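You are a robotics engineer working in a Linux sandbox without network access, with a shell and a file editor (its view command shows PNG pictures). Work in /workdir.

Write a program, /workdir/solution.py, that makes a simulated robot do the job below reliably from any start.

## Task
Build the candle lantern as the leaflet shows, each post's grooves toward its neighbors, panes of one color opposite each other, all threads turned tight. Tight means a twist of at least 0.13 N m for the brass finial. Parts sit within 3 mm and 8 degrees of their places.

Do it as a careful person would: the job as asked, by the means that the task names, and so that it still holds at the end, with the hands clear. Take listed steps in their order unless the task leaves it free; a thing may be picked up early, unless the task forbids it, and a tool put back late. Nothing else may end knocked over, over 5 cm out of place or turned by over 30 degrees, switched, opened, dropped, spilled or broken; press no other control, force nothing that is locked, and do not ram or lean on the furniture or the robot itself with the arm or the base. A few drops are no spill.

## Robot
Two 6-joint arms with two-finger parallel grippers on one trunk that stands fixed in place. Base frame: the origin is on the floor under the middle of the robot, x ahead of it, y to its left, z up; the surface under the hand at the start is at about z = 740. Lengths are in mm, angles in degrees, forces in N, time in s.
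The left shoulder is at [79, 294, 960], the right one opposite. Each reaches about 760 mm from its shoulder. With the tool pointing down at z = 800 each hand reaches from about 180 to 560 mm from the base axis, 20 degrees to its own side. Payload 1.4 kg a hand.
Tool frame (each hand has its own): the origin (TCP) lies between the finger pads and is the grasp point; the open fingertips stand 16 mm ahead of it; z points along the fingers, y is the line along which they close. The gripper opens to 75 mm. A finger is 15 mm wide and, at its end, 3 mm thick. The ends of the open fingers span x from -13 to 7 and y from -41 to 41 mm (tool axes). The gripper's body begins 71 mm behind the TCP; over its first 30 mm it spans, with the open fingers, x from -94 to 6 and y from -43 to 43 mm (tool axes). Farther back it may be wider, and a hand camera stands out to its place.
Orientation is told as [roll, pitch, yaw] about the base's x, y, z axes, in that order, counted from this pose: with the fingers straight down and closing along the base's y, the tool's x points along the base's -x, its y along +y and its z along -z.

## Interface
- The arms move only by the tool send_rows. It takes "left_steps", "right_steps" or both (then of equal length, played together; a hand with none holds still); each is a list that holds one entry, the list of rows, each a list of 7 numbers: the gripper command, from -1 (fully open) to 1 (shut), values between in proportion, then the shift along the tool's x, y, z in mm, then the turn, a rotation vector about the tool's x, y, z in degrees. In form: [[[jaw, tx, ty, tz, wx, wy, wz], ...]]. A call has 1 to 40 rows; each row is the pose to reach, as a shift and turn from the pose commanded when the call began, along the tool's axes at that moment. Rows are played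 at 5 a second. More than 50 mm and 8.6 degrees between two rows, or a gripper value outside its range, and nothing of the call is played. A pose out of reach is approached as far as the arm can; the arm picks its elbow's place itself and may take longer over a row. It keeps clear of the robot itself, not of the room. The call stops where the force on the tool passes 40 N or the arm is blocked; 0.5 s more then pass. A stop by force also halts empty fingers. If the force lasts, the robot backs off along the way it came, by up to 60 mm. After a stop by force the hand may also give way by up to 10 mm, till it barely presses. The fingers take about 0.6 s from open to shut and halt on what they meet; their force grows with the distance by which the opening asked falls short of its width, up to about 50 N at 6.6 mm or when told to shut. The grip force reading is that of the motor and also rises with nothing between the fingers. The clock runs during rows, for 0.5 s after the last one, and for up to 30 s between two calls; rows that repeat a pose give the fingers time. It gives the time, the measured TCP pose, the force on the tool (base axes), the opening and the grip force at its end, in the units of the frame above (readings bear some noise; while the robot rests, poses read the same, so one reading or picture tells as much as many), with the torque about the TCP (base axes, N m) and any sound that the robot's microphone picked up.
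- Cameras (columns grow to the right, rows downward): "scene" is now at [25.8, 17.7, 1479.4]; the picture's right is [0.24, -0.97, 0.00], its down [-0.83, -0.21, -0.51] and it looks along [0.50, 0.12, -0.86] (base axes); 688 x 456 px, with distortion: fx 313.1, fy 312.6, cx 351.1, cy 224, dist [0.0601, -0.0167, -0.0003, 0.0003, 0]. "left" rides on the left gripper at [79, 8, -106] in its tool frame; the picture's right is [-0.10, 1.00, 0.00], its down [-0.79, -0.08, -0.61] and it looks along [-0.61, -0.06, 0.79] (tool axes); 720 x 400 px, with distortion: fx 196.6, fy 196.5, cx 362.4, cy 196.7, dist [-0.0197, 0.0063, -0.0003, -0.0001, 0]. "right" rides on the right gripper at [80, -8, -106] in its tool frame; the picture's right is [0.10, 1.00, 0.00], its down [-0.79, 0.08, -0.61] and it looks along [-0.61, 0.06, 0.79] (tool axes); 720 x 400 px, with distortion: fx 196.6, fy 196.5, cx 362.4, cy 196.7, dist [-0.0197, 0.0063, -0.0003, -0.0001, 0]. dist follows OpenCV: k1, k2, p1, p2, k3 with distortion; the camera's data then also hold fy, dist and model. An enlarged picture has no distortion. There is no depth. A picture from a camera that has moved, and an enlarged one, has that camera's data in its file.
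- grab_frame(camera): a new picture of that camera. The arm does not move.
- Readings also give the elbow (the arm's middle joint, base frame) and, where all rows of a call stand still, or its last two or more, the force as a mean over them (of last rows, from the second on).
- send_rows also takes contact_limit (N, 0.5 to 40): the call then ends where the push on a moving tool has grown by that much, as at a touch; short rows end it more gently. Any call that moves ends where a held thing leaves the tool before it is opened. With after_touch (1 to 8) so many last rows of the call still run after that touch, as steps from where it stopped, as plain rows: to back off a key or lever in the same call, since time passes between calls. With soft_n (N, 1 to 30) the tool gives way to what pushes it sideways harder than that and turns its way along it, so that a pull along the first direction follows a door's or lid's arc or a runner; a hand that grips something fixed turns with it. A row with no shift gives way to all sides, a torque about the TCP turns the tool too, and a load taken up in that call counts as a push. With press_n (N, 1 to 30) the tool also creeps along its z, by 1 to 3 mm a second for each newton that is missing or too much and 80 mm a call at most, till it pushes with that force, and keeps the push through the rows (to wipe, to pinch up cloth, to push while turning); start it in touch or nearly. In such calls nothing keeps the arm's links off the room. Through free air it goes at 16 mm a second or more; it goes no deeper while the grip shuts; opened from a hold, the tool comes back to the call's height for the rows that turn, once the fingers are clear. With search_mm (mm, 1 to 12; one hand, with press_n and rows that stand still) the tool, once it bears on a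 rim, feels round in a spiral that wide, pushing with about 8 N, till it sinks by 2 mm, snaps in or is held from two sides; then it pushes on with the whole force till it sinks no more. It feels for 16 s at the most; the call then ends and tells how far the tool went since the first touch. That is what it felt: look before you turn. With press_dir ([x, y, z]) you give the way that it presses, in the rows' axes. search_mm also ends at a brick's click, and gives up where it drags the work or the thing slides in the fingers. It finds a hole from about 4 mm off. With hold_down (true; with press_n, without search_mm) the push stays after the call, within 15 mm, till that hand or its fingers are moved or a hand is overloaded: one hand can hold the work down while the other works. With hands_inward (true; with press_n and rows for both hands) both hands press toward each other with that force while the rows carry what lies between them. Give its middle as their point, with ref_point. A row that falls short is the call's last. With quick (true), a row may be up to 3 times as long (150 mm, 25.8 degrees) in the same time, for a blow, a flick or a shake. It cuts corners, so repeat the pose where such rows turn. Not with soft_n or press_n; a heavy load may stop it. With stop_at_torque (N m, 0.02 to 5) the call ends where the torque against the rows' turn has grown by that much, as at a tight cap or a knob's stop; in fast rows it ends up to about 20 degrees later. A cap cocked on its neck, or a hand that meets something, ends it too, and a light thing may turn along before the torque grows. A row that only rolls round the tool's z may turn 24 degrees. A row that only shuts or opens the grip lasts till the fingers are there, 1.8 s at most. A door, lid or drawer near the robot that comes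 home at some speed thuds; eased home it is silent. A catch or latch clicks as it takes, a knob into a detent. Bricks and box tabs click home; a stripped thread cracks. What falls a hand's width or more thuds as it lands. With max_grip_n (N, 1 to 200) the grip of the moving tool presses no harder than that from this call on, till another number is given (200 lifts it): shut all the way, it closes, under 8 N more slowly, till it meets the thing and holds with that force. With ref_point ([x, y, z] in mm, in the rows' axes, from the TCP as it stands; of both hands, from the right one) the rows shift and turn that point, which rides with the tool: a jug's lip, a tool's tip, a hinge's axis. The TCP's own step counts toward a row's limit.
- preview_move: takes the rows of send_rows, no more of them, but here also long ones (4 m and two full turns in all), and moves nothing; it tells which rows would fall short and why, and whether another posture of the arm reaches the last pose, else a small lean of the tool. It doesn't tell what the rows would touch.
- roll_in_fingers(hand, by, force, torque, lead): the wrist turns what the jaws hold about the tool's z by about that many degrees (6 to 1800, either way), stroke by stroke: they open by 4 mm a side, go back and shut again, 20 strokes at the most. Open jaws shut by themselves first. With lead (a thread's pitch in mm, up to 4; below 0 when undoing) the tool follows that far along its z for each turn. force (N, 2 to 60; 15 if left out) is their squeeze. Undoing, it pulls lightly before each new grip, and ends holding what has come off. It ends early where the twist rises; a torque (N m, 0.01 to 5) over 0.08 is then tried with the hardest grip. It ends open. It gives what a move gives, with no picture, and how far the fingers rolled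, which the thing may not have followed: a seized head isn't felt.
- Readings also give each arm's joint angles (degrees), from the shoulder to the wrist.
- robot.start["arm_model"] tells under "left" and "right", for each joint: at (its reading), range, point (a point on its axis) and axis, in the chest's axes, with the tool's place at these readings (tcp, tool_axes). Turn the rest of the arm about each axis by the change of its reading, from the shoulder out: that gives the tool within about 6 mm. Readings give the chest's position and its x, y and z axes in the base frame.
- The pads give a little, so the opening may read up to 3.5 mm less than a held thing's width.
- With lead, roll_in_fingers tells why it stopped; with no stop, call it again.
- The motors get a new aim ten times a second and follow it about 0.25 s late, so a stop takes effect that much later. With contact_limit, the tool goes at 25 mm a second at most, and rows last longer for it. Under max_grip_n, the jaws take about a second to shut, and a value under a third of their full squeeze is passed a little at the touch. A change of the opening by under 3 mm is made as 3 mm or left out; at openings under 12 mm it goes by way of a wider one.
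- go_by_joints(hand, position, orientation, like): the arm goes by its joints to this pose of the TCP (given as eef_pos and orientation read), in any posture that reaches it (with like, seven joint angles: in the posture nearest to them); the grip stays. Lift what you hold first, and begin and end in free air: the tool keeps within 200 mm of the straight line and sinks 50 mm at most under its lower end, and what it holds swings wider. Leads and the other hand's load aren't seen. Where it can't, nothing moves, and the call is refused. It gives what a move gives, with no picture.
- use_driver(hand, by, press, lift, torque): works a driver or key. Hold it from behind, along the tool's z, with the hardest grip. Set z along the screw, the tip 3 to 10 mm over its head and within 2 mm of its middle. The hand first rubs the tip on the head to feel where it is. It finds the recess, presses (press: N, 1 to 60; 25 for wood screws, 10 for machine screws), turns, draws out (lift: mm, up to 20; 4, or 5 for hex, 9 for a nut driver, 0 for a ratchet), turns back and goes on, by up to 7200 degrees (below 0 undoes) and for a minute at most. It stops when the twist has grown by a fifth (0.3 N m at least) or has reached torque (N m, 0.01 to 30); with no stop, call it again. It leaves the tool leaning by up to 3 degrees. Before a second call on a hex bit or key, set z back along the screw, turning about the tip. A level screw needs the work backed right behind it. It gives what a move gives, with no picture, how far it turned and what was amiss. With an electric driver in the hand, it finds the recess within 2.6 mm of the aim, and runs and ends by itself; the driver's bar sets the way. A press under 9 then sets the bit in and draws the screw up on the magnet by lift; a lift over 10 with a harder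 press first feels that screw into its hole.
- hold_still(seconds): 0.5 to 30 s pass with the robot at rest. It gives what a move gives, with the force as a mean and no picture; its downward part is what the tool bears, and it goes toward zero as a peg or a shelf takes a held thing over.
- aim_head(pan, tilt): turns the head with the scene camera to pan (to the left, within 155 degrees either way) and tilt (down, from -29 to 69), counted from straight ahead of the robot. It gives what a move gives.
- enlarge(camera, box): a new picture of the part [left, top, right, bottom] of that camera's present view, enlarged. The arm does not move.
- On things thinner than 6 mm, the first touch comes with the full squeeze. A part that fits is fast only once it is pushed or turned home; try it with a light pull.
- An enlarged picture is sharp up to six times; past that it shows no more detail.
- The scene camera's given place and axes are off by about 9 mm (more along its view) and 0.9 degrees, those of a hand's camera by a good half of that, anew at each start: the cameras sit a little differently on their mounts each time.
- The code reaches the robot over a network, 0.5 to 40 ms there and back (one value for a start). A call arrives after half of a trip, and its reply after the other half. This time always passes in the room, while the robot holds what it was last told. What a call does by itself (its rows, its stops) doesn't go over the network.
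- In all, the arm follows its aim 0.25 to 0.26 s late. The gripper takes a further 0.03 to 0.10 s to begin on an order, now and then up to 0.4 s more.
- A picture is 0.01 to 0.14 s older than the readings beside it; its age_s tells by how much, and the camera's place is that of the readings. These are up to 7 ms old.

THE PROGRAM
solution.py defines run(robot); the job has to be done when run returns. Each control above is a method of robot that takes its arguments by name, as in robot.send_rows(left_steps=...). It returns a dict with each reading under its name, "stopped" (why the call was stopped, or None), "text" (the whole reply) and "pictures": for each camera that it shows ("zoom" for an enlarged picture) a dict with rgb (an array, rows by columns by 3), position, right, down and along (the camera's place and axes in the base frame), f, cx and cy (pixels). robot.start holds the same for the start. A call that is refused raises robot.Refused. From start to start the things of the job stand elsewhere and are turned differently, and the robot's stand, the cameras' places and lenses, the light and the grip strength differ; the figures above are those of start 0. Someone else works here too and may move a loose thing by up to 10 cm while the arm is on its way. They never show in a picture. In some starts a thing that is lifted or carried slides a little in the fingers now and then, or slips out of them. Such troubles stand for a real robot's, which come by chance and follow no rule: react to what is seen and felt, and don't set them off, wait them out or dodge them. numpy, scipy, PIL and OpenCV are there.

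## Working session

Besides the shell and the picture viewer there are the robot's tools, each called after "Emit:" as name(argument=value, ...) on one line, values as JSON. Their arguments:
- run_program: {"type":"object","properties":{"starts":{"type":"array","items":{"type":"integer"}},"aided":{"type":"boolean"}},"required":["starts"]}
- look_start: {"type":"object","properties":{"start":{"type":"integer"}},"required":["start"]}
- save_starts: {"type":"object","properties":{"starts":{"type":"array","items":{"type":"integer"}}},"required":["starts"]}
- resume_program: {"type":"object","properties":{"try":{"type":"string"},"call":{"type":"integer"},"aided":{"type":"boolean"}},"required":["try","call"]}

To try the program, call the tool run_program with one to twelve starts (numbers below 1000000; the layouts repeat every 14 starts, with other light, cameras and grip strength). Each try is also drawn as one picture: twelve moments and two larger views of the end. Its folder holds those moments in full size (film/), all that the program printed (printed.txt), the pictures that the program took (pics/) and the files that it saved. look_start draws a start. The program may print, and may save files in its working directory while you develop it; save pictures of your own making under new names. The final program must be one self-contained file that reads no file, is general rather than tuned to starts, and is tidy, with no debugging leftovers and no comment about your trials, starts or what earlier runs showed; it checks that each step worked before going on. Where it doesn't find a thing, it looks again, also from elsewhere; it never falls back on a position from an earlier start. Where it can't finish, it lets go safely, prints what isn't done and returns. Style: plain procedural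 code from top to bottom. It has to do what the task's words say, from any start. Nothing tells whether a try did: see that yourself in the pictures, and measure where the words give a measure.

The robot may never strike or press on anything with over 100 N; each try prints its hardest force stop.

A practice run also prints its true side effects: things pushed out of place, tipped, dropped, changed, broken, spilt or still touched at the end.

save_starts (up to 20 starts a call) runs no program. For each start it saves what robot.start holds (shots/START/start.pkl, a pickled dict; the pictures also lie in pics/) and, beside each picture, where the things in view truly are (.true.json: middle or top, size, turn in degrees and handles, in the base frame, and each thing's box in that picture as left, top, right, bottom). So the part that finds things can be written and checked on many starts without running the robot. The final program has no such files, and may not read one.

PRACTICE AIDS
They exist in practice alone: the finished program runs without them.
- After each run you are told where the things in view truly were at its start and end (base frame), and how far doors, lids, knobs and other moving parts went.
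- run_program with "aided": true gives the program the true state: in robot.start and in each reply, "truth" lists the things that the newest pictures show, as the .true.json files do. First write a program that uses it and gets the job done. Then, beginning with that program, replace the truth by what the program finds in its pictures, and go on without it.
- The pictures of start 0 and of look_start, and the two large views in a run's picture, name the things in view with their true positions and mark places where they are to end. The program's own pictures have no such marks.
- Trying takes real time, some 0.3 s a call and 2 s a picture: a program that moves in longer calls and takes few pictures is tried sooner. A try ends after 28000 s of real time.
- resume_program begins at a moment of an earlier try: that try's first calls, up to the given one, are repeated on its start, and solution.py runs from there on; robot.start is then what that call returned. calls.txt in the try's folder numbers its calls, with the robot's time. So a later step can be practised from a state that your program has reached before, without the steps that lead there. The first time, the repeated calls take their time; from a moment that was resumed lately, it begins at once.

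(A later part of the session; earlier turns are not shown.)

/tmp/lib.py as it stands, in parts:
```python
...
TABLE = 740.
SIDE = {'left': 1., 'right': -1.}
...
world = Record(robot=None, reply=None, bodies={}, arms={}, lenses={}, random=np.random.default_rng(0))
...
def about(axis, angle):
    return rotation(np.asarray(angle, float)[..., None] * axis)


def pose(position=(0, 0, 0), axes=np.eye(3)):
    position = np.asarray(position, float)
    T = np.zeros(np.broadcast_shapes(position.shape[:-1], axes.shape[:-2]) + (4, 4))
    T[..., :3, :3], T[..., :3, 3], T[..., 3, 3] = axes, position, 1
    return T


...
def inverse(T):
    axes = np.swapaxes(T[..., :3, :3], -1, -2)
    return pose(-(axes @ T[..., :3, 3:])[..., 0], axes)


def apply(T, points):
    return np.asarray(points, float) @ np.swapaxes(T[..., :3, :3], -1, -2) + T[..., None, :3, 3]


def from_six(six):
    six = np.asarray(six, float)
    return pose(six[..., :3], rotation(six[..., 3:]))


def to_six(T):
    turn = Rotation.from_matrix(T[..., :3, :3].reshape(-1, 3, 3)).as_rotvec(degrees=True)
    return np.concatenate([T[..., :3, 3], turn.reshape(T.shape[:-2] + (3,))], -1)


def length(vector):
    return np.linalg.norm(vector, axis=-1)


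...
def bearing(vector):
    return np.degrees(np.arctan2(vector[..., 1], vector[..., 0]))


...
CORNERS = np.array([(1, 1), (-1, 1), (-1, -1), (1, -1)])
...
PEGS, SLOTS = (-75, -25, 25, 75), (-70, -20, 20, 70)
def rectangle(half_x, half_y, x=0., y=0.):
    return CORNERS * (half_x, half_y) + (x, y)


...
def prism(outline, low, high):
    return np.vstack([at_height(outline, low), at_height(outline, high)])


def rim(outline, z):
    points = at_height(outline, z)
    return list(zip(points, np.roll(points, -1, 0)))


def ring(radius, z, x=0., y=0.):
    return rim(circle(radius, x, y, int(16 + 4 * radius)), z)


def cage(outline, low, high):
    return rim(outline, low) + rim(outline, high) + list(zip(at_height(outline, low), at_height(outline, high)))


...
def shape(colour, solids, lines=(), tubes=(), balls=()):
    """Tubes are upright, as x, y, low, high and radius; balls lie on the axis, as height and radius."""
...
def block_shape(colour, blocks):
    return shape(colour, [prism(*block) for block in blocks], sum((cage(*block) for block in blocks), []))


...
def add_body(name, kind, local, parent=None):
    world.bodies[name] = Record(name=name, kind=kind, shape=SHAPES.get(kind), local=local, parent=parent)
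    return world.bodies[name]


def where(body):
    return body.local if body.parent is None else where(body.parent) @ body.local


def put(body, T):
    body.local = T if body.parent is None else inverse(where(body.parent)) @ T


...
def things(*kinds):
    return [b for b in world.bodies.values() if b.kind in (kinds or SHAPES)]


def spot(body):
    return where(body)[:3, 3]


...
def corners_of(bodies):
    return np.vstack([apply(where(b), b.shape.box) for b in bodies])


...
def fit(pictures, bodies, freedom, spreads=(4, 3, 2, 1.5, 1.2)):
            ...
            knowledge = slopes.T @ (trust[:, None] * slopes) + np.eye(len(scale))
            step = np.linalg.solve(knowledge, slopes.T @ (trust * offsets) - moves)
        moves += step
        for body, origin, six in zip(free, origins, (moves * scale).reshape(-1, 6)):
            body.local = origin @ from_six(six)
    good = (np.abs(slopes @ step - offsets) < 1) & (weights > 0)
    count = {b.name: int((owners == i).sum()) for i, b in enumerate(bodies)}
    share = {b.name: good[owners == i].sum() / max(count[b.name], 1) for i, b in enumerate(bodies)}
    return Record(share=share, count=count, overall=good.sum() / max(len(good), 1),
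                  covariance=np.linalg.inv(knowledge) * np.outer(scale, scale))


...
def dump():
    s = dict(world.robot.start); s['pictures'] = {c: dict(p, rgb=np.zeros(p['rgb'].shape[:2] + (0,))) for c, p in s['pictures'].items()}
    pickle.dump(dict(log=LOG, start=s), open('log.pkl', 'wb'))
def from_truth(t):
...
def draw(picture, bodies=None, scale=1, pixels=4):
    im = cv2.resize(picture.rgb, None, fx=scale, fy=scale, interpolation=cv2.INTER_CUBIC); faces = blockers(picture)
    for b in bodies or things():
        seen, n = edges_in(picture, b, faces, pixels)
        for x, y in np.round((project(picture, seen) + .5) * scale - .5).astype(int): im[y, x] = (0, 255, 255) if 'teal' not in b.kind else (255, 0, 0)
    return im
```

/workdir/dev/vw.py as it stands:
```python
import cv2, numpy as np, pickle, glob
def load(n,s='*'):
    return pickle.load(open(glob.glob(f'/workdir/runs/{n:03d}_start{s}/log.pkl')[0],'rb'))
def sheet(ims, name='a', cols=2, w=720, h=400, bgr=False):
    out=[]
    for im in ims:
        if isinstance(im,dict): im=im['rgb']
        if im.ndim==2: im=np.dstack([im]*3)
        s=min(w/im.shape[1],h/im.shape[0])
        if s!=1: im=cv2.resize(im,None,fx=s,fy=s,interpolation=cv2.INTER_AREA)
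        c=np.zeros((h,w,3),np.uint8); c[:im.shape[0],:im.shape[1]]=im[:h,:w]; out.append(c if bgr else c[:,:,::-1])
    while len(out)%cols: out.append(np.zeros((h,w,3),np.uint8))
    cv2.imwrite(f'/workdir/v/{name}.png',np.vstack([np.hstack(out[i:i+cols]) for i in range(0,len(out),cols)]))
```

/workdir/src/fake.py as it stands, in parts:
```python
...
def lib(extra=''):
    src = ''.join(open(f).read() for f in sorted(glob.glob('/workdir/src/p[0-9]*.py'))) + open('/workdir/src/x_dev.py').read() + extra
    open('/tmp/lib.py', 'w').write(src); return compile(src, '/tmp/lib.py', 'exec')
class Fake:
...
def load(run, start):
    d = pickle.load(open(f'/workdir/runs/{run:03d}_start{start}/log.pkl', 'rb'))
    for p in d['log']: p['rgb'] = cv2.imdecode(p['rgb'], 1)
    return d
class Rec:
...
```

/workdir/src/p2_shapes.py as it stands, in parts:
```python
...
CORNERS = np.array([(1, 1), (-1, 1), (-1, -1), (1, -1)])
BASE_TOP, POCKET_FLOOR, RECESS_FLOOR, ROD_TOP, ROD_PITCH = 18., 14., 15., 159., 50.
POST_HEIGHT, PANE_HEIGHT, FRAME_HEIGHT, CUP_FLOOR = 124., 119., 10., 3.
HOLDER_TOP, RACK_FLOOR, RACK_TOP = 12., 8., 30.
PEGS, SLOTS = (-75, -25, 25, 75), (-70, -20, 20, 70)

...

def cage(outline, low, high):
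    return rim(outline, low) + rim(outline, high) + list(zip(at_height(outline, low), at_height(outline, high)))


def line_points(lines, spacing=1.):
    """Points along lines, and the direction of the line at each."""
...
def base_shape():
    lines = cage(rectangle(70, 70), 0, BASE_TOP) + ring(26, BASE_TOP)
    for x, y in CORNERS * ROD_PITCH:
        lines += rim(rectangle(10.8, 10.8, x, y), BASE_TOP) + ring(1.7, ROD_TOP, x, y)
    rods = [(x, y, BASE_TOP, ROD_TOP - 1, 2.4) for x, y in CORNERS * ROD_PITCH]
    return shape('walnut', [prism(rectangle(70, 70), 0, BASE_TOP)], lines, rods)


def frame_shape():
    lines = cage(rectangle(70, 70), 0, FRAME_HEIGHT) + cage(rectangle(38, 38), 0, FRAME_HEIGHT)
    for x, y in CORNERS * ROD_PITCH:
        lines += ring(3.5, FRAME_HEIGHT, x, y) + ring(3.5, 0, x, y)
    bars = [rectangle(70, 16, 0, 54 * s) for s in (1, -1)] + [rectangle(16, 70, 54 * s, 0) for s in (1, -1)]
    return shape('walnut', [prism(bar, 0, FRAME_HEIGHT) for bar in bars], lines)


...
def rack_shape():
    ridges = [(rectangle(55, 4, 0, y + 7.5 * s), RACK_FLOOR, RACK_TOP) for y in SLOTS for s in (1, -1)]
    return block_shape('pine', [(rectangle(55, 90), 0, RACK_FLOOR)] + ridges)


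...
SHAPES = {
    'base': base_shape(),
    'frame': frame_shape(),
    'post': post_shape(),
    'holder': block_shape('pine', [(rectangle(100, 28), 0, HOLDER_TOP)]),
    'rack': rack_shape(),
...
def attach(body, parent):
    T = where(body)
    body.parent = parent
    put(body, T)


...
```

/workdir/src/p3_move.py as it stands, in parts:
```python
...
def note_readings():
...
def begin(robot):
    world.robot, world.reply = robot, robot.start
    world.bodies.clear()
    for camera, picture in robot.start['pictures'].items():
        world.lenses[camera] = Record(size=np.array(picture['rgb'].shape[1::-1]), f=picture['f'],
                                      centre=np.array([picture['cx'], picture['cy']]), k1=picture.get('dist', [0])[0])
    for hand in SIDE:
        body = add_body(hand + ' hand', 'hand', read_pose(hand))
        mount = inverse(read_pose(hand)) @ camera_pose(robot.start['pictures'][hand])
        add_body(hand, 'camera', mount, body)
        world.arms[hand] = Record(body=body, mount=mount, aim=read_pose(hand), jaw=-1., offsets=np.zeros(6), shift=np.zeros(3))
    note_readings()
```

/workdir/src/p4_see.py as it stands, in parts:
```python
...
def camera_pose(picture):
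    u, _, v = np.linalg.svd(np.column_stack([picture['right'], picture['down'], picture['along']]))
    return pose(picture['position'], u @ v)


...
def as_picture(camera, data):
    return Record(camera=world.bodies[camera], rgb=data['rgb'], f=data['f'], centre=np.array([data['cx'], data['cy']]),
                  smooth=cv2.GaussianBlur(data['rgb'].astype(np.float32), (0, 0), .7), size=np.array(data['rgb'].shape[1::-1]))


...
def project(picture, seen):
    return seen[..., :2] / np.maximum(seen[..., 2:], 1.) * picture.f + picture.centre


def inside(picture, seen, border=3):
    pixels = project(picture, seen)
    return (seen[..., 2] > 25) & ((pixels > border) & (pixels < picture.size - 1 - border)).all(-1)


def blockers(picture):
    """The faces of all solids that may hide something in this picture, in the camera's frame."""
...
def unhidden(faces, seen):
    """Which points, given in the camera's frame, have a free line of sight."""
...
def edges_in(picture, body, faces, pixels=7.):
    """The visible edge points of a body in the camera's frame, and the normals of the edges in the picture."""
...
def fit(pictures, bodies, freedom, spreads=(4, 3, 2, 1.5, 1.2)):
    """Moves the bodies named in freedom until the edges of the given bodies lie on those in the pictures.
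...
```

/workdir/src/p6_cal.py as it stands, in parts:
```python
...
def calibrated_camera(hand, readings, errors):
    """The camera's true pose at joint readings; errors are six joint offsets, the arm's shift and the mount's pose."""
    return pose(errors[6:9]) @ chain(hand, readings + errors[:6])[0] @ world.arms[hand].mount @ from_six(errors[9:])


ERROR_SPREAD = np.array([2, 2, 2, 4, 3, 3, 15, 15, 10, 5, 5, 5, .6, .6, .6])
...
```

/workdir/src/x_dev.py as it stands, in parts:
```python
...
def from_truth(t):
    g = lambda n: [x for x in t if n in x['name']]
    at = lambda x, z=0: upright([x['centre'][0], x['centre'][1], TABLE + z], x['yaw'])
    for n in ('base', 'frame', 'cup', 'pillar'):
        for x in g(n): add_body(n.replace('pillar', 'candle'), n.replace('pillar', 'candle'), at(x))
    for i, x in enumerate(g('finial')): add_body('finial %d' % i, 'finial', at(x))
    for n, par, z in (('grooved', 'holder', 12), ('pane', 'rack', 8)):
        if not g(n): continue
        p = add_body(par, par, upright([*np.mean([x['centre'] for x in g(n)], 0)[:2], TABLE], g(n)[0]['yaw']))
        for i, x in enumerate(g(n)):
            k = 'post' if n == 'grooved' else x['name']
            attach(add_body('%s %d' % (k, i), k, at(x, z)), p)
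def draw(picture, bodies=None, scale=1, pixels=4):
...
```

View /workdir/v/a.png

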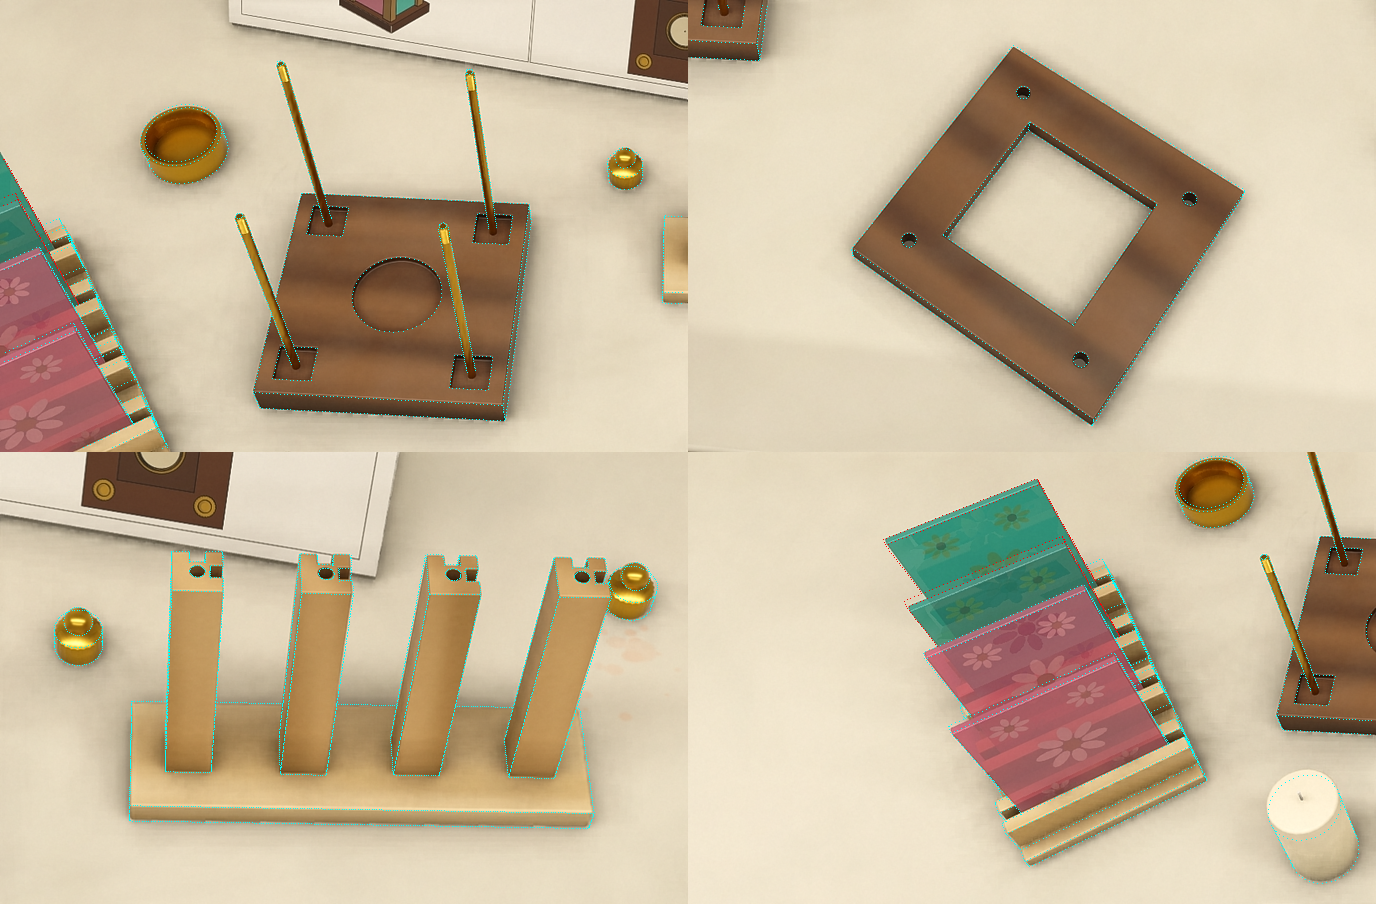

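```bash
cd /workdir/src; python - <<'E'
s=open('p4_see.py').read()
s=s.replace("size=np.array(data['rgb'].shape[1::-1]))","size=np.array(data['rgb'].shape[1::-1]),\n                  maps={})")
s+='''# Colours beside the table's, as the logarithms of brightness, red over green and green over blue: mean and spread.
COLOURS = {'walnut': ((-.9, .26, .21), (.33, .09, .09)), 'pine': ((-.4, .14, .26), (.25, .055, .085)),
           'brass': ((-.8, .25, .85), (.7, .2, .2)), 'pink': ((-.48, .39, -.1), (.35, .16, .1)),
           'teal': ((-.6, -.55, .06), (.4, .25, .1)), 'ivory': ((-.05, .01, .03), (.25, .04, .06)),
           'table': ((-.08, 0, .01), (.17, .03, .04))}


def lookup(picture, image, seen):
    x, y = np.moveaxis(np.clip(project(picture, seen).round(), 0, picture.size - 1).astype(int), -1, 0)
    return image[y, x]


def note_table_colour(picture):
    grid = np.stack(np.meshgrid(np.arange(330, 660, 10), np.arange(-350, 450, 10), TABLE), -1).reshape(-1, 3)
    seen = apply(inverse(where(picture.camera)), grid)
    seen = seen[inside(picture, seen)]
    colours = lookup(picture, picture.smooth, seen[unhidden(blockers(picture), seen)])
    if len(colours) > 100:
        bright = colours[colours.sum(1) >= np.percentile(colours.sum(1), 40)]
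        world.lenses[picture.camera.name].table = np.median(bright, 0)


def colour_map(picture, colour):
    """For each pixel, from 0 to 1, how like this colour it is."""
    if colour not in picture.maps:
        red, green, blue = np.moveaxis(np.log((picture.smooth + 8) / (world.lenses[picture.camera.name].table + 8)), -1, 0)
        features = (red + green + blue) / 3, red - green, np.minimum(green - blue, .9)
        square = sum(((f - mean) / spread) ** 2 for f, mean, spread in zip(features, *COLOURS[colour]))
        picture.maps[colour] = cv2.GaussianBlur(1 / (1 + (square / 4) ** 3), (0, 0), 1.)
    return picture.maps[colour]


def edge_map(picture, blur):
    """For each pixel and eight directions, from 0 to 1, how near an edge with that normal is."""
    if blur not in picture.maps:
        log = np.log(picture.smooth + 25)
        gx, gy = cv2.Sobel(log, -1, 1, 0) / 8, cv2.Sobel(log, -1, 0, 1) / 8
        xx, xy, yy = (gx * gx).sum(2), (gx * gy).sum(2), (gy * gy).sum(2)
        layers = []
        for angle in np.arange(8) * np.pi / 8:
            across = np.abs(xx * np.cos(angle) ** 2 + xy * np.sin(2 * angle) + yy * np.sin(angle) ** 2)
            layer = np.clip((np.sqrt(across) - 1.5 * np.sqrt(np.abs(xx + yy - across)) - .004) / .035, 0, 1)
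            layers.append(cv2.GaussianBlur(cv2.dilate(layer, np.ones((2 * int(blur / 2) + 1,) * 2)), (0, 0), blur / 2 + .3))
        picture.maps[blur] = np.dstack(layers)
    return picture.maps[blur]


def thin(points, count):
    return points[world.random.permutation(len(points))[:count]]


def template(picture, bodies, count=250):
    """What shows of the bodies, in the camera's frame: edge points with normals, and points of each colour."""
    faces, back = blockers(picture), inverse(where(picture.camera))
    edges = thin(np.vstack([np.hstack(edges_in(picture, b, faces)) for b in bodies]), count)
    ways = np.column_stack([edges[:, 4], -edges[:, 3], np.zeros(len(edges))])
    paint = {}
    for body in bodies:
        seen = apply(back @ where(body), thin(body.shape.paint, 400) * (.92, .92, 1))
        seen = seen[inside(picture, seen)]
        on_top = apply(back @ where(body), body.shape.box)[:, 2].min()
        front = seen * np.minimum(1, max(on_top, 30) / seen[:, 2:]) if len(bodies) == 1 else seen * (1 - 4 / length(seen))[:, None]
        paint.setdefault(body.shape.colour, []).append(seen[unhidden(faces, front)])
    paint = {colour: thin(np.vstack(points), count // 2) for colour, points in paint.items()}
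    return Record(edges=edges[:, :3], ways=ways, paint={c: p for c, p in paint.items() if len(p) > 5})


def match(picture, marks, moves, blur):
    """How well a template fits the picture's colours and its edges after each of these moves."""
    colour, edge = np.zeros(len(moves)), np.zeros(len(moves))
    for name, points in marks.paint.items():
        seen = apply(moves, points)
        colour += (lookup(picture, colour_map(picture, name), seen) * inside(picture, seen, 0)).mean(-1) / len(marks.paint)
    if blur and len(marks.edges):
        seen = apply(moves, marks.edges)
        pixels = project(picture, seen)
        sector = np.round((bearing(project(picture, apply(moves, marks.edges + marks.ways)) - pixels) + 90) / 22.5).astype(int) % 8
        x, y = np.moveaxis(np.clip(pixels.round(), 0, picture.size - 1).astype(int), -1, 0)
        edge = (edge_map(picture, blur)[y, x, sector] * inside(picture, seen, 0)).mean(-1)
    return colour, edge


def search(pictures, bodies, mover, spread, rounds=4, count=600):
    """Tries random moves of mover and keeps the one after which the bodies fit the pictures best."""
    views = [(p, template(p, bodies), inverse(where(p.camera)) @ where(mover)) for p in pictures]
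    middle, spread = np.zeros(6), np.asarray(spread, float)
    width = spread.copy()
    for blur in [6] * (rounds - 2) + [2, 2]:
        sixes = np.vstack([np.zeros(6), middle, middle + world.random.normal(0, 1, (count, 6)) * width])
        score = -.004 * ((sixes / (spread + 1e-9)) ** 2).sum(1)
        for picture, marks, T in views:
            moves = inverse(from_six(sixes)) if mover is picture.camera else T @ from_six(sixes) @ inverse(T)
            score += sum(match(picture, marks, moves, blur)) / len(views)
        best = sixes[np.argsort(-score)[:12]]
        middle, width = best[0], .7 * best.std(0) + .1 * width
    mover.local = mover.local @ from_six(middle)
    return score.max()


def on_table(shift, turn, lift=1e-3, lean=1e-3):
    return np.array([shift, shift, lift, lean, lean, turn])


'''
open('p4_see.py','w').write(s)
s=open('p6_cal.py').read()
s+='''def solve_errors(hand, sightings, fingers):
    """Fits the arm's errors to the camera poses that were seen, and to the place of the fingers in the picture."""
    arm = world.arms[hand]

    def misfit(errors):
        rows = [errors / ERROR_SPREAD]
        for seen in sightings:
            miss = seen.weight @ to_six(inverse(seen.pose) @ calibrated_camera(hand, seen.readings, errors))
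            rows.append(miss / (1 + (length(miss) / 6) ** 2) ** .25)
        rows += [seen.weight @ to_six(inverse(seen.pose) @ arm.mount @ from_six(errors[9:])) for seen in fingers]
        return np.concatenate(rows)

    arm.errors = least_squares(misfit, arm.errors, x_scale=ERROR_SPREAD).x
    arm.offsets, arm.shift = arm.errors[:6], arm.errors[6:9]
    world.bodies[hand].local = arm.mount @ from_six(arm.errors[9:])
    note_readings()


def weight_of(covariance, floor):
    return np.linalg.cholesky(np.linalg.inv(covariance + np.diag(np.repeat(floor, 3) ** 2))).T


def sight_marks(hand, picture, marks, rough):
    """Where the hand's camera truly is, told from the marks in its picture; None if they do not show well."""
    arm, camera = world.arms[hand], world.bodies[hand]
    mount, best = camera.local, None
    note_table_colour(picture)
    for _ in range(4 if rough else 2):
        search([picture], marks, camera, np.repeat((9, 4), 3) if rough else np.repeat((2, 1), 3), 6 if rough else 3, 1000)
        result = fit([picture], marks, {hand: np.repeat((15, 3), 3)}, (6, 4, 3, 2, 2, 1.5, 1.2))
        if result.overall > (best.share if best else .6):
            best = Record(pose=where(camera), readings=arm.joints - arm.offsets, share=result.overall,
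                          weight=weight_of(result.covariance, (.6, .12)))
        camera.local = mount
        if best and best.share > .75:
            break
    return best


'''
open('p6_cal.py','w').write(s)
s=open('p3_move.py').read()
s=s.replace("offsets=np.zeros(6), shift=np.zeros(3))","errors=np.zeros(15),\n                                  offsets=np.zeros(6), shift=np.zeros(3))").replace("k1=picture.get('dist', [0])[0])","k1=picture.get('dist', [0])[0],\n                                      table=np.array([210., 205., 185.]))")
open('p3_move.py','w').write(s)
E
cat > t_b.py <<'E'
from fake import *
exec(lib())
ims=[]; out={}
for S in (14,15,16,18,20,22,24,26):
    d=load(12,S); L=d['log']; begin(Rec(d)); world.reply=L[0]['r']; note_readings()
    add_body('scene','camera',camera_pose(L[0])); from_truth(max([p['truth'] for p in L[:8]],key=len))
    P=[as_picture('scene',p) for p in L[:8]]; big=things('base','frame','holder','post')
    fr={'scene':[10,10,10,1,1,1]}; t=time.time()
    r=fit(P[:1],things(),fr,(8,6,4,3,2)); r=fit(P[1:4],things(),fr,(4,3,2))
    fr.update({n:on_table(.5,.4) for n in ('base','frame','holder','rack')})
    r=fit(P[4:7],big,fr)
    marks=things('base','frame','post')
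    for h in SIDE:
        seen=[]; t=time.time(); sh=[]
        for p in L:
            if p['cam']==h and p['tag']=='cal':
                world.reply=p['r']; note_readings(); pic=as_picture(h,p)
                s=sight_marks(h,pic,marks,len(seen)<3); sh.append(s.share if s else 0)
                if s: seen.append(s); solve_errors(h,seen,[]); s.p=p
                else: ims.append(draw(pic))
        e=world.arms[h].errors; res=np.array([to_six(inverse(s.pose)@calibrated_camera(h,s.readings,e)) for s in seen])
        print(S,h[0],round(time.time()-t,1),np.array(sh),'rms',np.sqrt((res**2).mean(0)),'\n   ',e.round(1))
        out[S,h]=dict(e=e,seen=seen)
    out[S]={n:where(b) for n,b in world.bodies.items()}
pickle.dump(out,open('/tmp/cal12.pkl','wb'))
if ims: sheet(ims[:6],'a')
E
python t_b.py
```

```text
14 l 5.5 [0.74 0.85 0.83 0.74 0.86 0.93 0.88 0.88 0.82] rms [4.37 5.34 1.48 0.35 0.37 1.17] 
    [ 0.2  0.6 -0.6  4.1 -0.6 -0.9 13.8  3.9 -2.7  2.4 -5.1 -9.2 -0.1  0.1 -0. ]
14 r 5.1 [0.86 0.75 0.   0.89 0.87 0.81 0.75 0.87 0.  ] rms [2.28 2.09 1.74 0.57 0.44 0.46] 
    [-0.  -0.2  0.7  5.3  0.8 -2.4 25.1  4.2 -8.1  0.4  4.4  0.4  0.  -0.1 -0.2]
15 l 4.2 [0.87 0.88 0.9  0.78 0.72 0.89 0.91 0.84 0.9 ] rms [1.15 2.23 1.37 0.45 0.32 0.34] 
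    [ 0.7 -0.2  0.   1.1  2.3  0.1  5.1 -1.5 -3.8 -0.5 -1.8 -3.5 -0.2 -0.1 -0. ]
15 r 4.1 [0.82 0.85 0.92 0.72 0.84 0.76 0.88 0.85 0.94] rms [1.45 1.27 0.9  0.21 0.24 0.23] 
    [ 0.2  0.2 -0.3  1.2  1.3 -0.3  3.   1.7 -1.   0.9 -2.6 -1.   0.3 -0.3 -0.3]
16 l 3.4 [0.96 0.78 0.92 0.96 0.95 0.97 0.83 0.86 0.76] rms [0.73 1.88 1.11 0.41 0.25 0.3 ] 
    [ 0.7  0.  -0.2  1.4  1.5 -3.8  6.9 -1.1 -2.8 -1.5  5.  -9.4  0.5  0.3  0.5]
16 r 4.1 [0.77 0.93 0.85 0.91 0.79 0.92 0.76 0.78 0.9 ] rms [3.24 2.55 0.79 0.25 0.68 0.43] 
    [-0.1  0.7 -1.1  3.7  0.6  2.3 11.  -1.3 -4.8  6.4 -1.8  7.6  0.4  0.2  0. ]
18 l 4.1 [0.86 0.92 0.93 0.88 0.81 0.98 0.88 0.86 0.87] rms [0.89 1.55 1.42 0.23 0.27 0.21] 
    [-0.6  0.3 -0.6 -1.  -1.4  0.1 -6.1  1.6 -1.4 -5.9 -1.  -5.8  0.  -0.2  0.1]
18 r 5.8 [0.79 0.78 0.75 0.84 0.81 0.91 0.83 0.85 0.85] rms [3.11 3.32 2.86 0.68 0.56 0.14] 
    [ -0.   -0.   -0.1  -3.4   0.6  -0.7 -14.9   0.7   1.1  -1.3   2.2   4.1  -0.1   0.3   0.3]
20 l 4.9 [0.86 0.88 0.8  0.77 0.88 0.86 0.78 0.74 0.82] rms [1.09 2.01 0.86 0.38 0.27 0.31] 
    [-0.5  0.3 -0.3  2.2 -1.  -3.6  7.8 -0.7 -1.  -8.8  4.  -4.9  0.3  0.1  0.6]
20 r 4.1 [0.83 0.93 0.9  0.91 0.86 0.8  0.8  0.93 0.92] rms [0.55 1.19 0.78 0.2  0.12 0.24] 
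    [-0.1  0.2 -0.4  1.1  0.4 -0.8  2.3  1.4 -1.6 -4.7 -5.1 -0.1  0.   0.2  0.3]
22 l 4.3 [0.87 0.9  0.83 0.85 0.83 0.87 0.9  0.9  0.77] rms [1.62 1.21 0.72 0.27 0.33 0.19] 
    [ 0.9  0.2 -0.5  2.2  3.5 -3.7  4.9 -6.2 -6.8 -0.9 -6.5 -5.4  0.2 -0.2  0.1]
22 r 6.3 [0.69 0.72 0.76 0.71 0.74 0.63 0.82 0.8  0.7 ] rms [2.08 2.79 1.37 0.51 0.44 0.43] 
    [ 0.1 -0.2 -0.3  1.4  0.6 -0.4  3.3  2.  -4.2 -5.4  3.9  0.2 -0.4 -0.1  0.1]
24 l 3.8 [0.93 0.89 0.88 0.84 0.87 0.87 0.94 0.96 0.81] rms [0.96 3.25 0.91 0.56 0.21 0.21] 
    [ 0.4  0.4 -0.4  2.2  2.2  0.6  6.9 -1.5 -2.4 -1.3 -1.7 -9.9  0.2 -0.4 -0.3]
24 r 5.2 [0.68 0.78 0.91 0.85 0.82 0.81 0.85 0.81 0.82] rms [2.38 1.26 1.47 0.36 0.23 0.32] 
    [-0.3  0.1  0.2  2.1  1.   1.3  7.9  3.3 -1.9 -2.8  0.3  0.1 -0.3  0.2  0.3]
26 l 3.9 [0.96 0.89 0.85 0.83 0.87 0.91 0.9  0.86 0.9 ] rms [1.15 1.71 0.68 0.33 0.26 0.21] 
    [-0.5  0.8 -0.4  0.5 -1.6  3.4 -0.2  5.4  2.   2.3  0.3  6.  -0.   0.  -0.3]
26 r 3.9 [0.92 0.89 0.92 0.88 0.83 0.96 0.91 0.84 0.83] rms [0.76 0.98 0.78 0.24 0.09 0.16] 
    [ 0.2  0.7 -0.8  1.5  1.1 -0.9  2.   1.4  0.6 -1.8  0.6 13.3  0.4  0.2  0.2]
```

```bash
cd /workdir/src; cat > t_c.py <<'E'
from fake import *
exec(lib().co_filename and open('/tmp/lib.py').read().replace("return Record(share=share,","return Record(res=slopes @ step - offsets, w=weights, share=share,"))
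C=pickle.load(open('/tmp/cal12.pkl','rb')); V=[]
for S in (14,15,16,18,20,22,24,26):
    d=load(12,S); L=d['log']
    def state(cam,r,camT):
        begin(Rec(d)); world.reply=r; note_readings(); add_body('scene','camera',C[S]['scene']); from_truth(max([p['truth'] for p in L[:8]],key=len))
        for b in things('base','frame','holder','rack'): b.local=C[S][b.name]
        if cam!='scene':
            for h in SIDE:
                a=world.arms[h]; a.offsets,a.shift=C[S,h]['e'][:6],C[S,h]['e'][6:9]
            note_readings(); put(world.bodies[cam],camT)
    for p in L[4:8]:
        state('scene',L[0]['r'],None); V.append((dict(world.bodies),dict(world.arms),as_picture('scene',p)))
    for h in SIDE:
        for s in C[S,h]['seen']:
            state(h,s.p['r'],s.pose); V.append((dict(world.bodies),dict(world.arms),as_picture(h,s.p)))
def pick(kind,n=45):
    o=[]
    for B,A,p in V:
        world.bodies,world.arms=B,A; b=things(kind)[0]
        if inside(p,apply(inverse(where(p.camera)),corners_of([b]))).all():
            r=fit([p],[b],{b.name:[3,3,3,1,1,1]},(3,2,2,1.5))
            if r.overall>.45: o.append((p.f/length(spot(b)-spot(p.camera)),B,A,p,b))
    return sorted(o,key=lambda x:-x[0])[:n]
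def cost(views,shp):
    c=[]
    for _,B,A,p,b in views:
        world.bodies,world.arms=B,A; b.shape=shp; T=b.local
        r=fit([p],[b],{b.name:[3,3,3,1,1,1]},(2,1.5,1.5)); b.local=T
        c.append(np.mean(np.where(r.w>0,1-np.exp(-r.res**2/.7),1)))
    return np.mean(c)
def scan(kind,build,P,steps):
    views=pick(kind); print(kind,len(views))
    for it in range(2):
        for k in P:
            vs=P[k]+steps.get(k,.4)*np.arange(-2,3)/(1+it); c=[cost(views,build(**{**P,k:v})) for v in vs]
            j=int(np.clip(np.argmin(c),1,3)); a,b,e=c[j-1:j+2]; P[k]=round(vs[j]+np.clip(.5*(a-e)/max(a-2*b+e,1e-9),-1,1)*(vs[1]-vs[0]),2)
        print(P,round(min(c),3))
def base(H,pk,rec,top,tr,rr,half):
    lines=cage(rectangle(half,half),0,H)+ring(rec,H)
    for x,y in CORNERS*50: lines+=rim(rectangle(pk,pk,x,y),H)+ring(tr,top,x,y)
    return shape('walnut',[prism(rectangle(half,half),0,H)],lines,[(x,y,H,top-1,rr) for x,y in CORNERS*50])
def frame(H,w,hole,half):
    lines=cage(rectangle(half,half),0,H)+cage(rectangle(w,w),0,H)
    for x,y in CORNERS*50: lines+=ring(hole,H,x,y)
    return shape('walnut',[prism(b,0,H) for b in [rectangle(half,(half-w)/2,0,(half+w)/2*s) for s in (1,-1)]+[rectangle((half-w)/2,half,(half+w)/2*s,0) for s in (1,-1)]],lines)
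def rack(a,b,H,top,w,off,rl):
    return block_shape('pine',[(rectangle(a,b),0,H)]+[(rectangle(rl,w,0,y+off*s),H,top) for y in SLOTS for s in (1,-1)])
import sys
if sys.argv[1]=='0':
    scan('base',base,dict(H=18.5,pk=10.8,rec=26,top=159,tr=1.7,rr=2.4,half=70),dict(pk=.2,rr=.15,half=.2,rec=.2))
else:
    scan('frame',frame,dict(H=10,w=38,hole=3.5,half=70),dict(w=.2,hole=.2,half=.2))
    scan('holder',lambda a,b,H:block_shape('pine',[(rectangle(a,b),0,H)]),dict(a=100,b=28,H=12),dict(a=1.5,b=1,H=1))
    scan('rack',rack,dict(a=55,b=90,H=8,top=30,w=4,off=7.5,rl=55),dict(a=1,b=1,H=1,top=1,w=.6,off=.6,rl=1))
E
python t_c.py 0 > /tmp/o0 2>&1 & sleep 2; python t_c.py 1; wait; cat /tmp/o0
```

```text
frame 45
{'H': np.float64(9.2), 'w': np.float64(38.24), 'hole': np.float64(3.43), 'half': np.float64(69.98)} 0.149
{'H': np.float64(9.19), 'w': np.float64(38.23), 'hole': np.float64(3.44), 'half': np.float64(70.0)} 0.152
holder 45
{'a': np.float64(100.59), 'b': np.float64(27.75), 'H': np.float64(10.97)} 0.129
{'a': np.float64(100.18), 'b': np.float64(27.81), 'H': np.float64(10.8)} 0.119
rack 36
{'a': np.float64(54.45), 'b': np.float64(91.43), 'H': np.float64(8.06), 'top': np.float64(28.31), 'w': np.float64(4.45), 'off': np.float64(7.29), 'rl': np.float64(54.96)} 0.477
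{'a': np.float64(54.82), 'b': np.float64(91.64), 'H': np.float64(7.45), 'top': np.float64(27.78), 'w': np.float64(4.37), 'off': np.float64(7.26), 'rl': np.float64(54.95)} 0.458
base 45
{'H': np.float64(19.3), 'pk': np.float64(10.86), 'rec': np.float64(26.12), 'top': np.float64(158.6), 'tr': np.float64(1.61), 'rr': np.float64(2.17), 'half': np.float64(69.8)} 0.164
{'H': np.float64(19.24), 'pk': np.float64(10.85), 'rec': np.float64(26.08), 'top': np.float64(158.43), 'tr': np.float64(1.43), 'rr': np.float64(2.17), 'half': np.float64(69.79)} 0.163
```

```bash
cd /workdir/src; python - <<'E'
s=open('t_c.py').read()
s=s[:s.index("def rack(")]+'''def rack(a,b,H,top,w,off,rl,pitch):
    return block_shape('pine',[(rectangle(a,b),0,H)]+[(rectangle(rl,w,0,y*pitch+off*s),H,top) for y in (-1.5,-.5,.5,1.5) for s in (1,-1)])
P=dict(a=55,b=90,H=7.5,top=28,w=4,off=7.5,rl=55,pitch=45)
for B,A,p in V: B['rack'].shape=rack(**P)
scan('rack',rack,P,dict(a=1,b=1,H=1,top=1,w=.6,off=.6,rl=1,pitch=.4))
ims=[]
for _,B,A,p,b in pick('rack')[:16:4]:
    world.bodies,world.arms=B,A; b.shape=rack(**P); fit([p],[b],{b.name:[3,3,3,1,1,1]})
    pn=things('pink pane','teal pane')
    for q in pn: search([p],[q],q,[2,2,.01,2,.01,.5]); 
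    fit([p],pn,{q.name:[1,1,.01,3,.1,1] for q in pn}); print([to_six(q.local)[[0,1,3,5]].round(1) for q in pn]); ims.append(draw(p))
sheet(ims,'a',w=688,h=452)
'''
open('t_c2.py','w').write(s)
E
python t_c2.py
```

```text
rack 38
{'a': np.float64(54.88), 'b': np.float64(89.26), 'H': np.float64(7.46), 'top': np.float64(27.45), 'w': np.float64(4.31), 'off': np.float64(7.49), 'rl': np.float64(54.79), 'pitch': np.float64(44.71)} 0.295
{'a': np.float64(54.88), 'b': np.float64(89.45), 'H': np.float64(7.29), 'top': np.float64(27.16), 'w': np.float64(4.37), 'off': np.float64(7.57), 'rl': np.float64(54.72), 'pitch': np.float64(44.74)} 0.285
[array([  0.6, -67.3,   2.1,  -0.4]), array([ 0.6, 22.6,  2.4, -0.7]), array([ -1.1, -20.1,  -1.4,  -0.2]), array([-0.7, 70.4, -0.7, -0.3])]
[array([  0.4, -66.3,   2.3,  -0.3]), array([ 0.8, 21.7,  1.8, -0.3]), array([  0.4, -20.6,  -1.8,  -0.3]), array([ 0.4, 70.4, -0.8, -0.3])]
[array([  0.2, -66.2,   2.4,  -0.2]), array([ 0.7, 21.9,  1.8, -0.3]), array([  0.2, -20.4,  -1.8,  -0.2]), array([-0.6, 70.5, -2.1,  0. ])]
[array([  0.6, -66.7,   1.9,   0.5]), array([-0.3, 21.6,  0.9,  0.1]), array([ -0.9, -20.5,  -2. ,  -0.1]), array([-0.3, 69.7, -0.2,  0.3])]
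```

View /workdir/v/a.png

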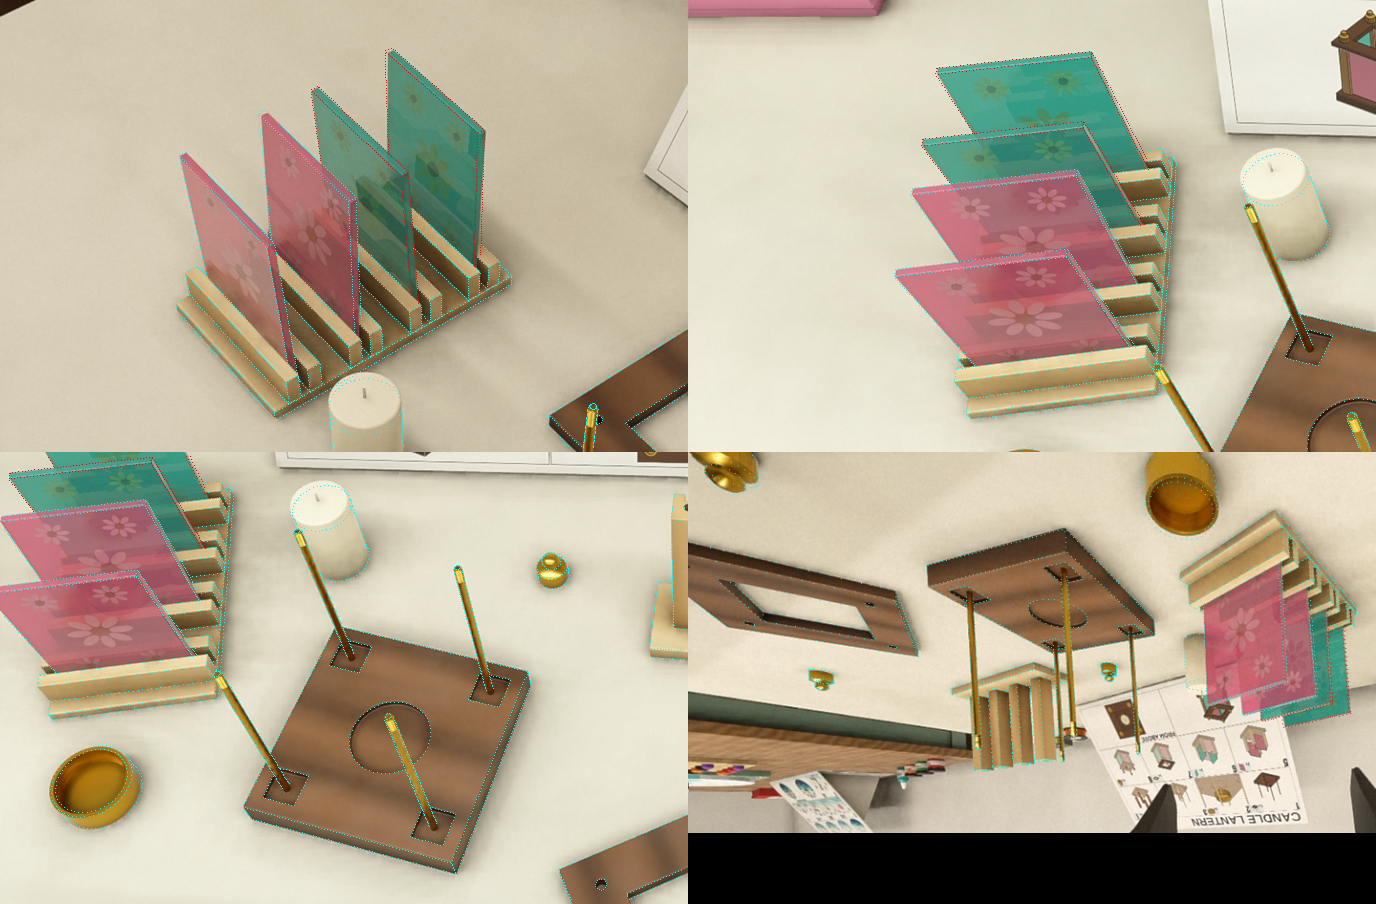

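```bash
cd /workdir/src; python - <<'E'
s=open('p2_shapes.py').read()
s=s.replace("= 18., 14., 15., 159., 50.","= 20., 15., 16., 159., 50.").replace("12., 8., 30.","12., 8., 28.").replace("(-70, -20, 20, 70)","(-67.5, -22.5, 22.5, 67.5)")
s=s.replace('''def cage(outline, low, high):
    return''','''def cage(outline, low, high, bevel=.4):
    low, high = low + bevel, high - bevel
    return''')
s=s.replace("cage(rectangle(70, 70), 0, BASE_TOP) + ring(26, BASE_TOP)","cage(rectangle(69.8, 69.8), 0, BASE_TOP) + ring(26.1, BASE_TOP - .4)")
s=s.replace("rim(rectangle(10.8, 10.8, x, y), BASE_TOP) + ring(1.7, ROD_TOP, x, y)","rim(rectangle(10.85, 10.85, x, y), BASE_TOP - .4) + ring(1.5, ROD_TOP - .2, x, y)").replace("ROD_TOP - 1, 2.4)","ROD_TOP - 1, 2.25)")
s=s.replace("cage(rectangle(38, 38), 0","cage(rectangle(38.2, 38.2), 0").replace("ring(3.5, FRAME_HEIGHT, x, y) + ring(3.5, 0, x, y)","ring(3.45, FRAME_HEIGHT - .4, x, y)")
s=s.replace("rectangle(55, 4, 0, y + 7.5 * s)","rectangle(55, 4.4, 0, y + 7.5 * s)")
open('p2_shapes.py','w').write(s)
s=open('x_dev.py').read()
s=s.replace("attach(add_body('%s %d' % (k, i), k, at(x, z)), p)","b = add_body('%s %d' % (k, i), k, at(x, z)); attach(b, p)\n            if z == 8: y = min(SLOTS, key=lambda y: abs(y - b.local[1, 3])); b.local = pose((0, y, 8), about([1, 0, 0], -2.2 * np.sign(b.local[1, 3] - y)))")
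open('x_dev.py','w').write(s)
s=open('t_c.py').read()
s=s[:s.index("def base(")].replace("b=things(kind)[0]\n","\n        for b in things(kind):\n").replace("        if inside(p,apply","          if inside(p,apply").replace("r=fit([p],[b],{b.name:[3,3,3,1,1,1]},(3,2,2,1.5))","search([p],[b],b,[2,2,.01,.01,.01,.5],3,200); r=fit([p],[b],{b.name:FR},(3,2,2,1.5))").replace("{b.name:[3,3,3,1,1,1]}","{b.name:FR}").replace("if r.overall>.45:","if r.overall>.35 and r.count[b.name]>25:")
s+='''
import sys
FR=[3,3,.3,.1,.1,1]
def post(a,g,d,b,bore):
    o=np.array([(-a,-a),(a,-a),(a,-g),(d,-g),(d,g),(a,g),(a,a),(g,a),(g,d),(-g,d),(-g,a),(-a,a)])
    s=Record(**vars(SHAPES['post'])); s.points,s.ways=line_points(cage(o,0,124,b)+ring(bore,124-b)); return s
def pane(a,t,b):
    s=Record(**vars(SHAPES['pink pane'])); s.points,s.ways=line_points(cage(rectangle(a,t),0,119,b)); return s
if sys.argv[1]=='0':
    scan('candle',lambda r,h,z:shape('ivory',[],ring(r,z)+ring(r,h),[(0,0,z,h,r)]),dict(r=20,h=58,z=.5),dict(h=1.5,r=.3))
    scan('cup',lambda r,h,ri,z:shape('brass',[],ring(r,z)+ring(r,h)+ring(ri,h),[(0,0,z,h,r)]),dict(r=25,h=18,ri=22,z=.5),dict())
    scan('finial',lambda r,h,z,bz,br:shape('brass',[],ring(r,z)+ring(r,h),[(0,0,z,h,r)],[(bz,br)]),dict(r=11,h=13,z=.5,bz=18.5,br=6.5),dict(h=.8))
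else:
    scan('post',post,dict(a=10,g=3.1,d=5,b=.3,bore=3),dict(a=.15,g=.2,bore=.2,b=.3))
    FR=[2,2,.3,2,.1,1]
    scan('pink pane',pane,dict(a=44.5,t=2.5,b=.3),dict(a=.2,t=.2,b=.3))
'''
open('t_c3.py','w').write(s)
E
python t_b.py | grep rms | cut -c1-8,56-; python t_c3.py 0 > /tmp/o0 2>&1 & sleep 2; python t_c3.py 1 | sed 's/np.float64//g'; wait; sed 's/np.float64//g' /tmp/o0
```

```text
14 l 4.0 rms [4.22 4.81 1.4  0.28 0.33 1.18] 
14 r 4.9 rms [1.99 1.82 1.54 0.55 0.45 0.43] 
15 l 4.1 rms [1.27 1.95 1.58 0.54 0.34 0.28] 
15 r 3.8 rms [0.97 1.69 0.78 0.27 0.2  0.27] 
16 l 3.3 rms [0.73 2.08 1.04 0.43 0.28 0.32] 
16 r 3.8 rms [3.61 2.06 1.42 0.3  0.68 0.42] 
18 l 3.6 rms [1.12 1.37 1.07 0.19 0.27 0.24] 
18 r 3.9 rms [1.11 1.25 1.79 0.51 0.39 0.19] 
20 l 4.7 rms [0.9  1.95 1.07 0.46 0.29 0.29] 
20 r 3.6 rms [0.77 0.99 0.71 0.17 0.18 0.25] 
22 l 3.7 rms [0.77 1.08 0.97 0.23 0.26 0.22] 
22 r 4.0 rms [1.65 2.45 1.39 0.44 0.44 0.43] 
24 l 4.0 rms [1.51 2.49 1.14 0.48 0.35 0.23] 
24 r 5.0 rms [2.33 2.22 1.2  0.45 0.21 0.32] 
26 l 3.6 rms [2.   1.36 0.81 0.36 0.4  0.27] 
26 r 3.7 rms [0.89 0.84 0.78 0.13 0.14 0.19] 
```

```bash
cd /workdir/src; python t_c3.py 0 2>&1 | tail -5; python - <<'E'
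from fake import *
exec(lib())
C=pickle.load(open('/tmp/cal12.pkl','rb'))
for S,h in ((14,'left'),(16,'right'),(24,'right')):
    d=load(12,S); begin(Rec(d)); e=C[S,h]['e']
    for s in C[S,h]['seen']:
        r=to_six(inverse(s.pose)@calibrated_camera(h,s.readings,e))
        print(S,r,round(length(s.weight@r),1),round(s.share,2),np.sqrt(np.diag(np.linalg.inv(s.weight.T@s.weight)))[[0,2,3,5]],s.p['age_s'],s.readings.round())
E
```

```text
14 [ 0.74  0.35  0.13  0.23 -0.09  0.11] 2.3 0.96 [0.68 0.72 0.14 0.13] 0.04 [-21. -24. 154.   2.  28. -32.]
14 [ 0.62 -1.12 -0.24 -0.27 -0.32 -0.02] 2.6 0.88 [0.92 0.77 0.16 0.14] 0.027 [ 48.  13.  90.  76. 100. -79.]
14 [ 0.49  0.87 -1.    0.02 -0.31 -0.55] 4.5 0.9 [0.99 0.72 0.16 0.15] 0.043 [  1. -42. 121.  83.  57. -86.]
14 [12.45 13.44 -3.77  0.31  0.7   3.48] 35.1 0.82 [0.74 0.72 0.15 0.14] 0.018 [  6.  39.  35.  78.  54. -93.]
14 [-1.04 -0.63 -0.7  -0.44  0.23 -0.22] 3.4 0.92 [0.85 0.86 0.26 0.16] 0.042 [ 52.  55.  31.  64. 110.  37.]
14 [-0.34 -4.24 -0.42 -0.28 -0.26  0.15] 2.5 0.91 [4.95 2.78 0.76 0.41] 0.035 [34. 33. 48. 81. 65. 50.]
14 [-0.32 -1.79  1.09 -0.19  0.3   0.12] 3.2 0.91 [1.7  1.97 0.38 0.19] 0.045 [ 32. -23. 119.  75.  88.  80.]
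14 [ 0.03 -0.98  0.18 -0.26 -0.04  0.22] 2.3 0.93 [1.02 0.91 0.28 0.17] 0.038 [ 57.  18.  95.  70. 143. 101.]
14 [-1.64  1.62 -0.61  0.3   0.32 -0.  ] 4.2 0.91 [0.84 0.85 0.17 0.14] 0.033 [ 69. -31. 148.  31. 157.  48.]
16 [ 6.12  2.05 -0.28  0.19 -1.43 -0.74] 3.3 0.82 [4.26 2.16 0.83 0.46] 0.106 [-36.  21.  92.  78.  85.  68.]
16 [ 3.07  0.93  0.12  0.18 -0.61 -0.58] 3.7 0.96 [2.89 1.71 0.42 0.28] 0.089 [-26. -37. 124.  82.  84.  79.]
16 [ 7.66  1.46  3.06  0.52 -0.93 -0.44] 10.7 0.84 [0.94 1.11 0.31 0.14] 0.106 [ 67.  27.  90.  70. 153.  85.]
16 [ 1.53  5.05 -2.47  0.07  0.86  0.54] 11.3 0.91 [0.81 0.67 0.16 0.14] 0.086 [36. 47. 30. 76. 89. 51.]
16 [-2.11  0.35 -1.11 -0.26  0.28 -0.03] 3.9 0.91 [0.81 0.85 0.14 0.18] 0.103 [ 16.  47.  31.  72.  53. -58.]
16 [-0.52  1.06  0.38  0.32  0.33  0.09] 2.4 0.97 [2.48 1.01 0.42 0.24] 0.086 [ -43.  -18.  103.   75.   69. -100.]
16 [-2.09  1.91 -0.57  0.49  0.05  0.26] 3.8 0.77 [0.89 0.9  0.19 0.16] 0.08 [-67.  -8. 125.  65.  49. -81.]
16 [ 0.55  0.68  0.54  0.15 -0.13  0.34] 2.7 0.86 [0.78 0.77 0.16 0.16] 0.097 [ 31. -19. 153. -19.  79.   2.]
16 [ 0.03 -0.21 -0.68 -0.23 -0.04 -0.06] 2.0 0.9 [0.83 0.74 0.14 0.14] 0.08 [ 53. -20. 135.  20.  98. -89.]
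24 [ 2.4   0.81  0.3   0.59  0.07 -0.23] 4.9 0.71 [1.31 0.87 0.16 0.18] 0.095 [-54.  -8. 125.  68.  31. -92.]
24 [ 2.31 -0.07 -0.51  0.17 -0.28  0.48] 5.4 0.84 [1.1  0.77 0.16 0.16] 0.073 [ -37.   -1.  124.   78.   28. -111.]
24 [-1.15 -2.87 -0.95 -0.44  0.14  0.15] 3.0 0.9 [2.04 1.16 0.18 0.17] 0.081 [ 44.   6.  78.  82.  95. -86.]
24 [-1.73 -1.08 -1.44 -0.55  0.11 -0.42] 5.4 0.88 [1.48 0.88 0.21 0.15] 0.076 [ 45.  33.  51.  72.  83. -97.]
24 [-1.01 -0.83 -1.15 -0.18 -0.06  0.  ] 2.6 0.84 [0.84 0.96 0.19 0.14] 0.075 [ 18.  44.  55.  50.  86. -30.]
24 [ 0.73 -0.05  1.16 -0.39 -0.19  0.15] 3.7 0.88 [1.72 1.11 0.32 0.19] 0.085 [ 49. -14. 152. -24.  85. -12.]
24 [ 5.55  5.54 -1.53  0.81 -0.46 -0.57] 4.8 0.84 [2.93 1.6  0.28 0.25] 0.1 [ 64.  26.  85.  68. 157.  85.]
24 [ 1.02  1.24  1.42  0.23 -0.2  -0.02] 2.8 0.9 [0.99 0.85 0.2  0.16] 0.077 [ 41. -13. 131.  39. 103.  88.]
24 [ 0.45  1.18  1.59  0.22 -0.01 -0.29] 2.4 0.79 [1.87 1.01 0.22 0.19] 0.087 [20. 31. 51. 80. 89. 80.]
```

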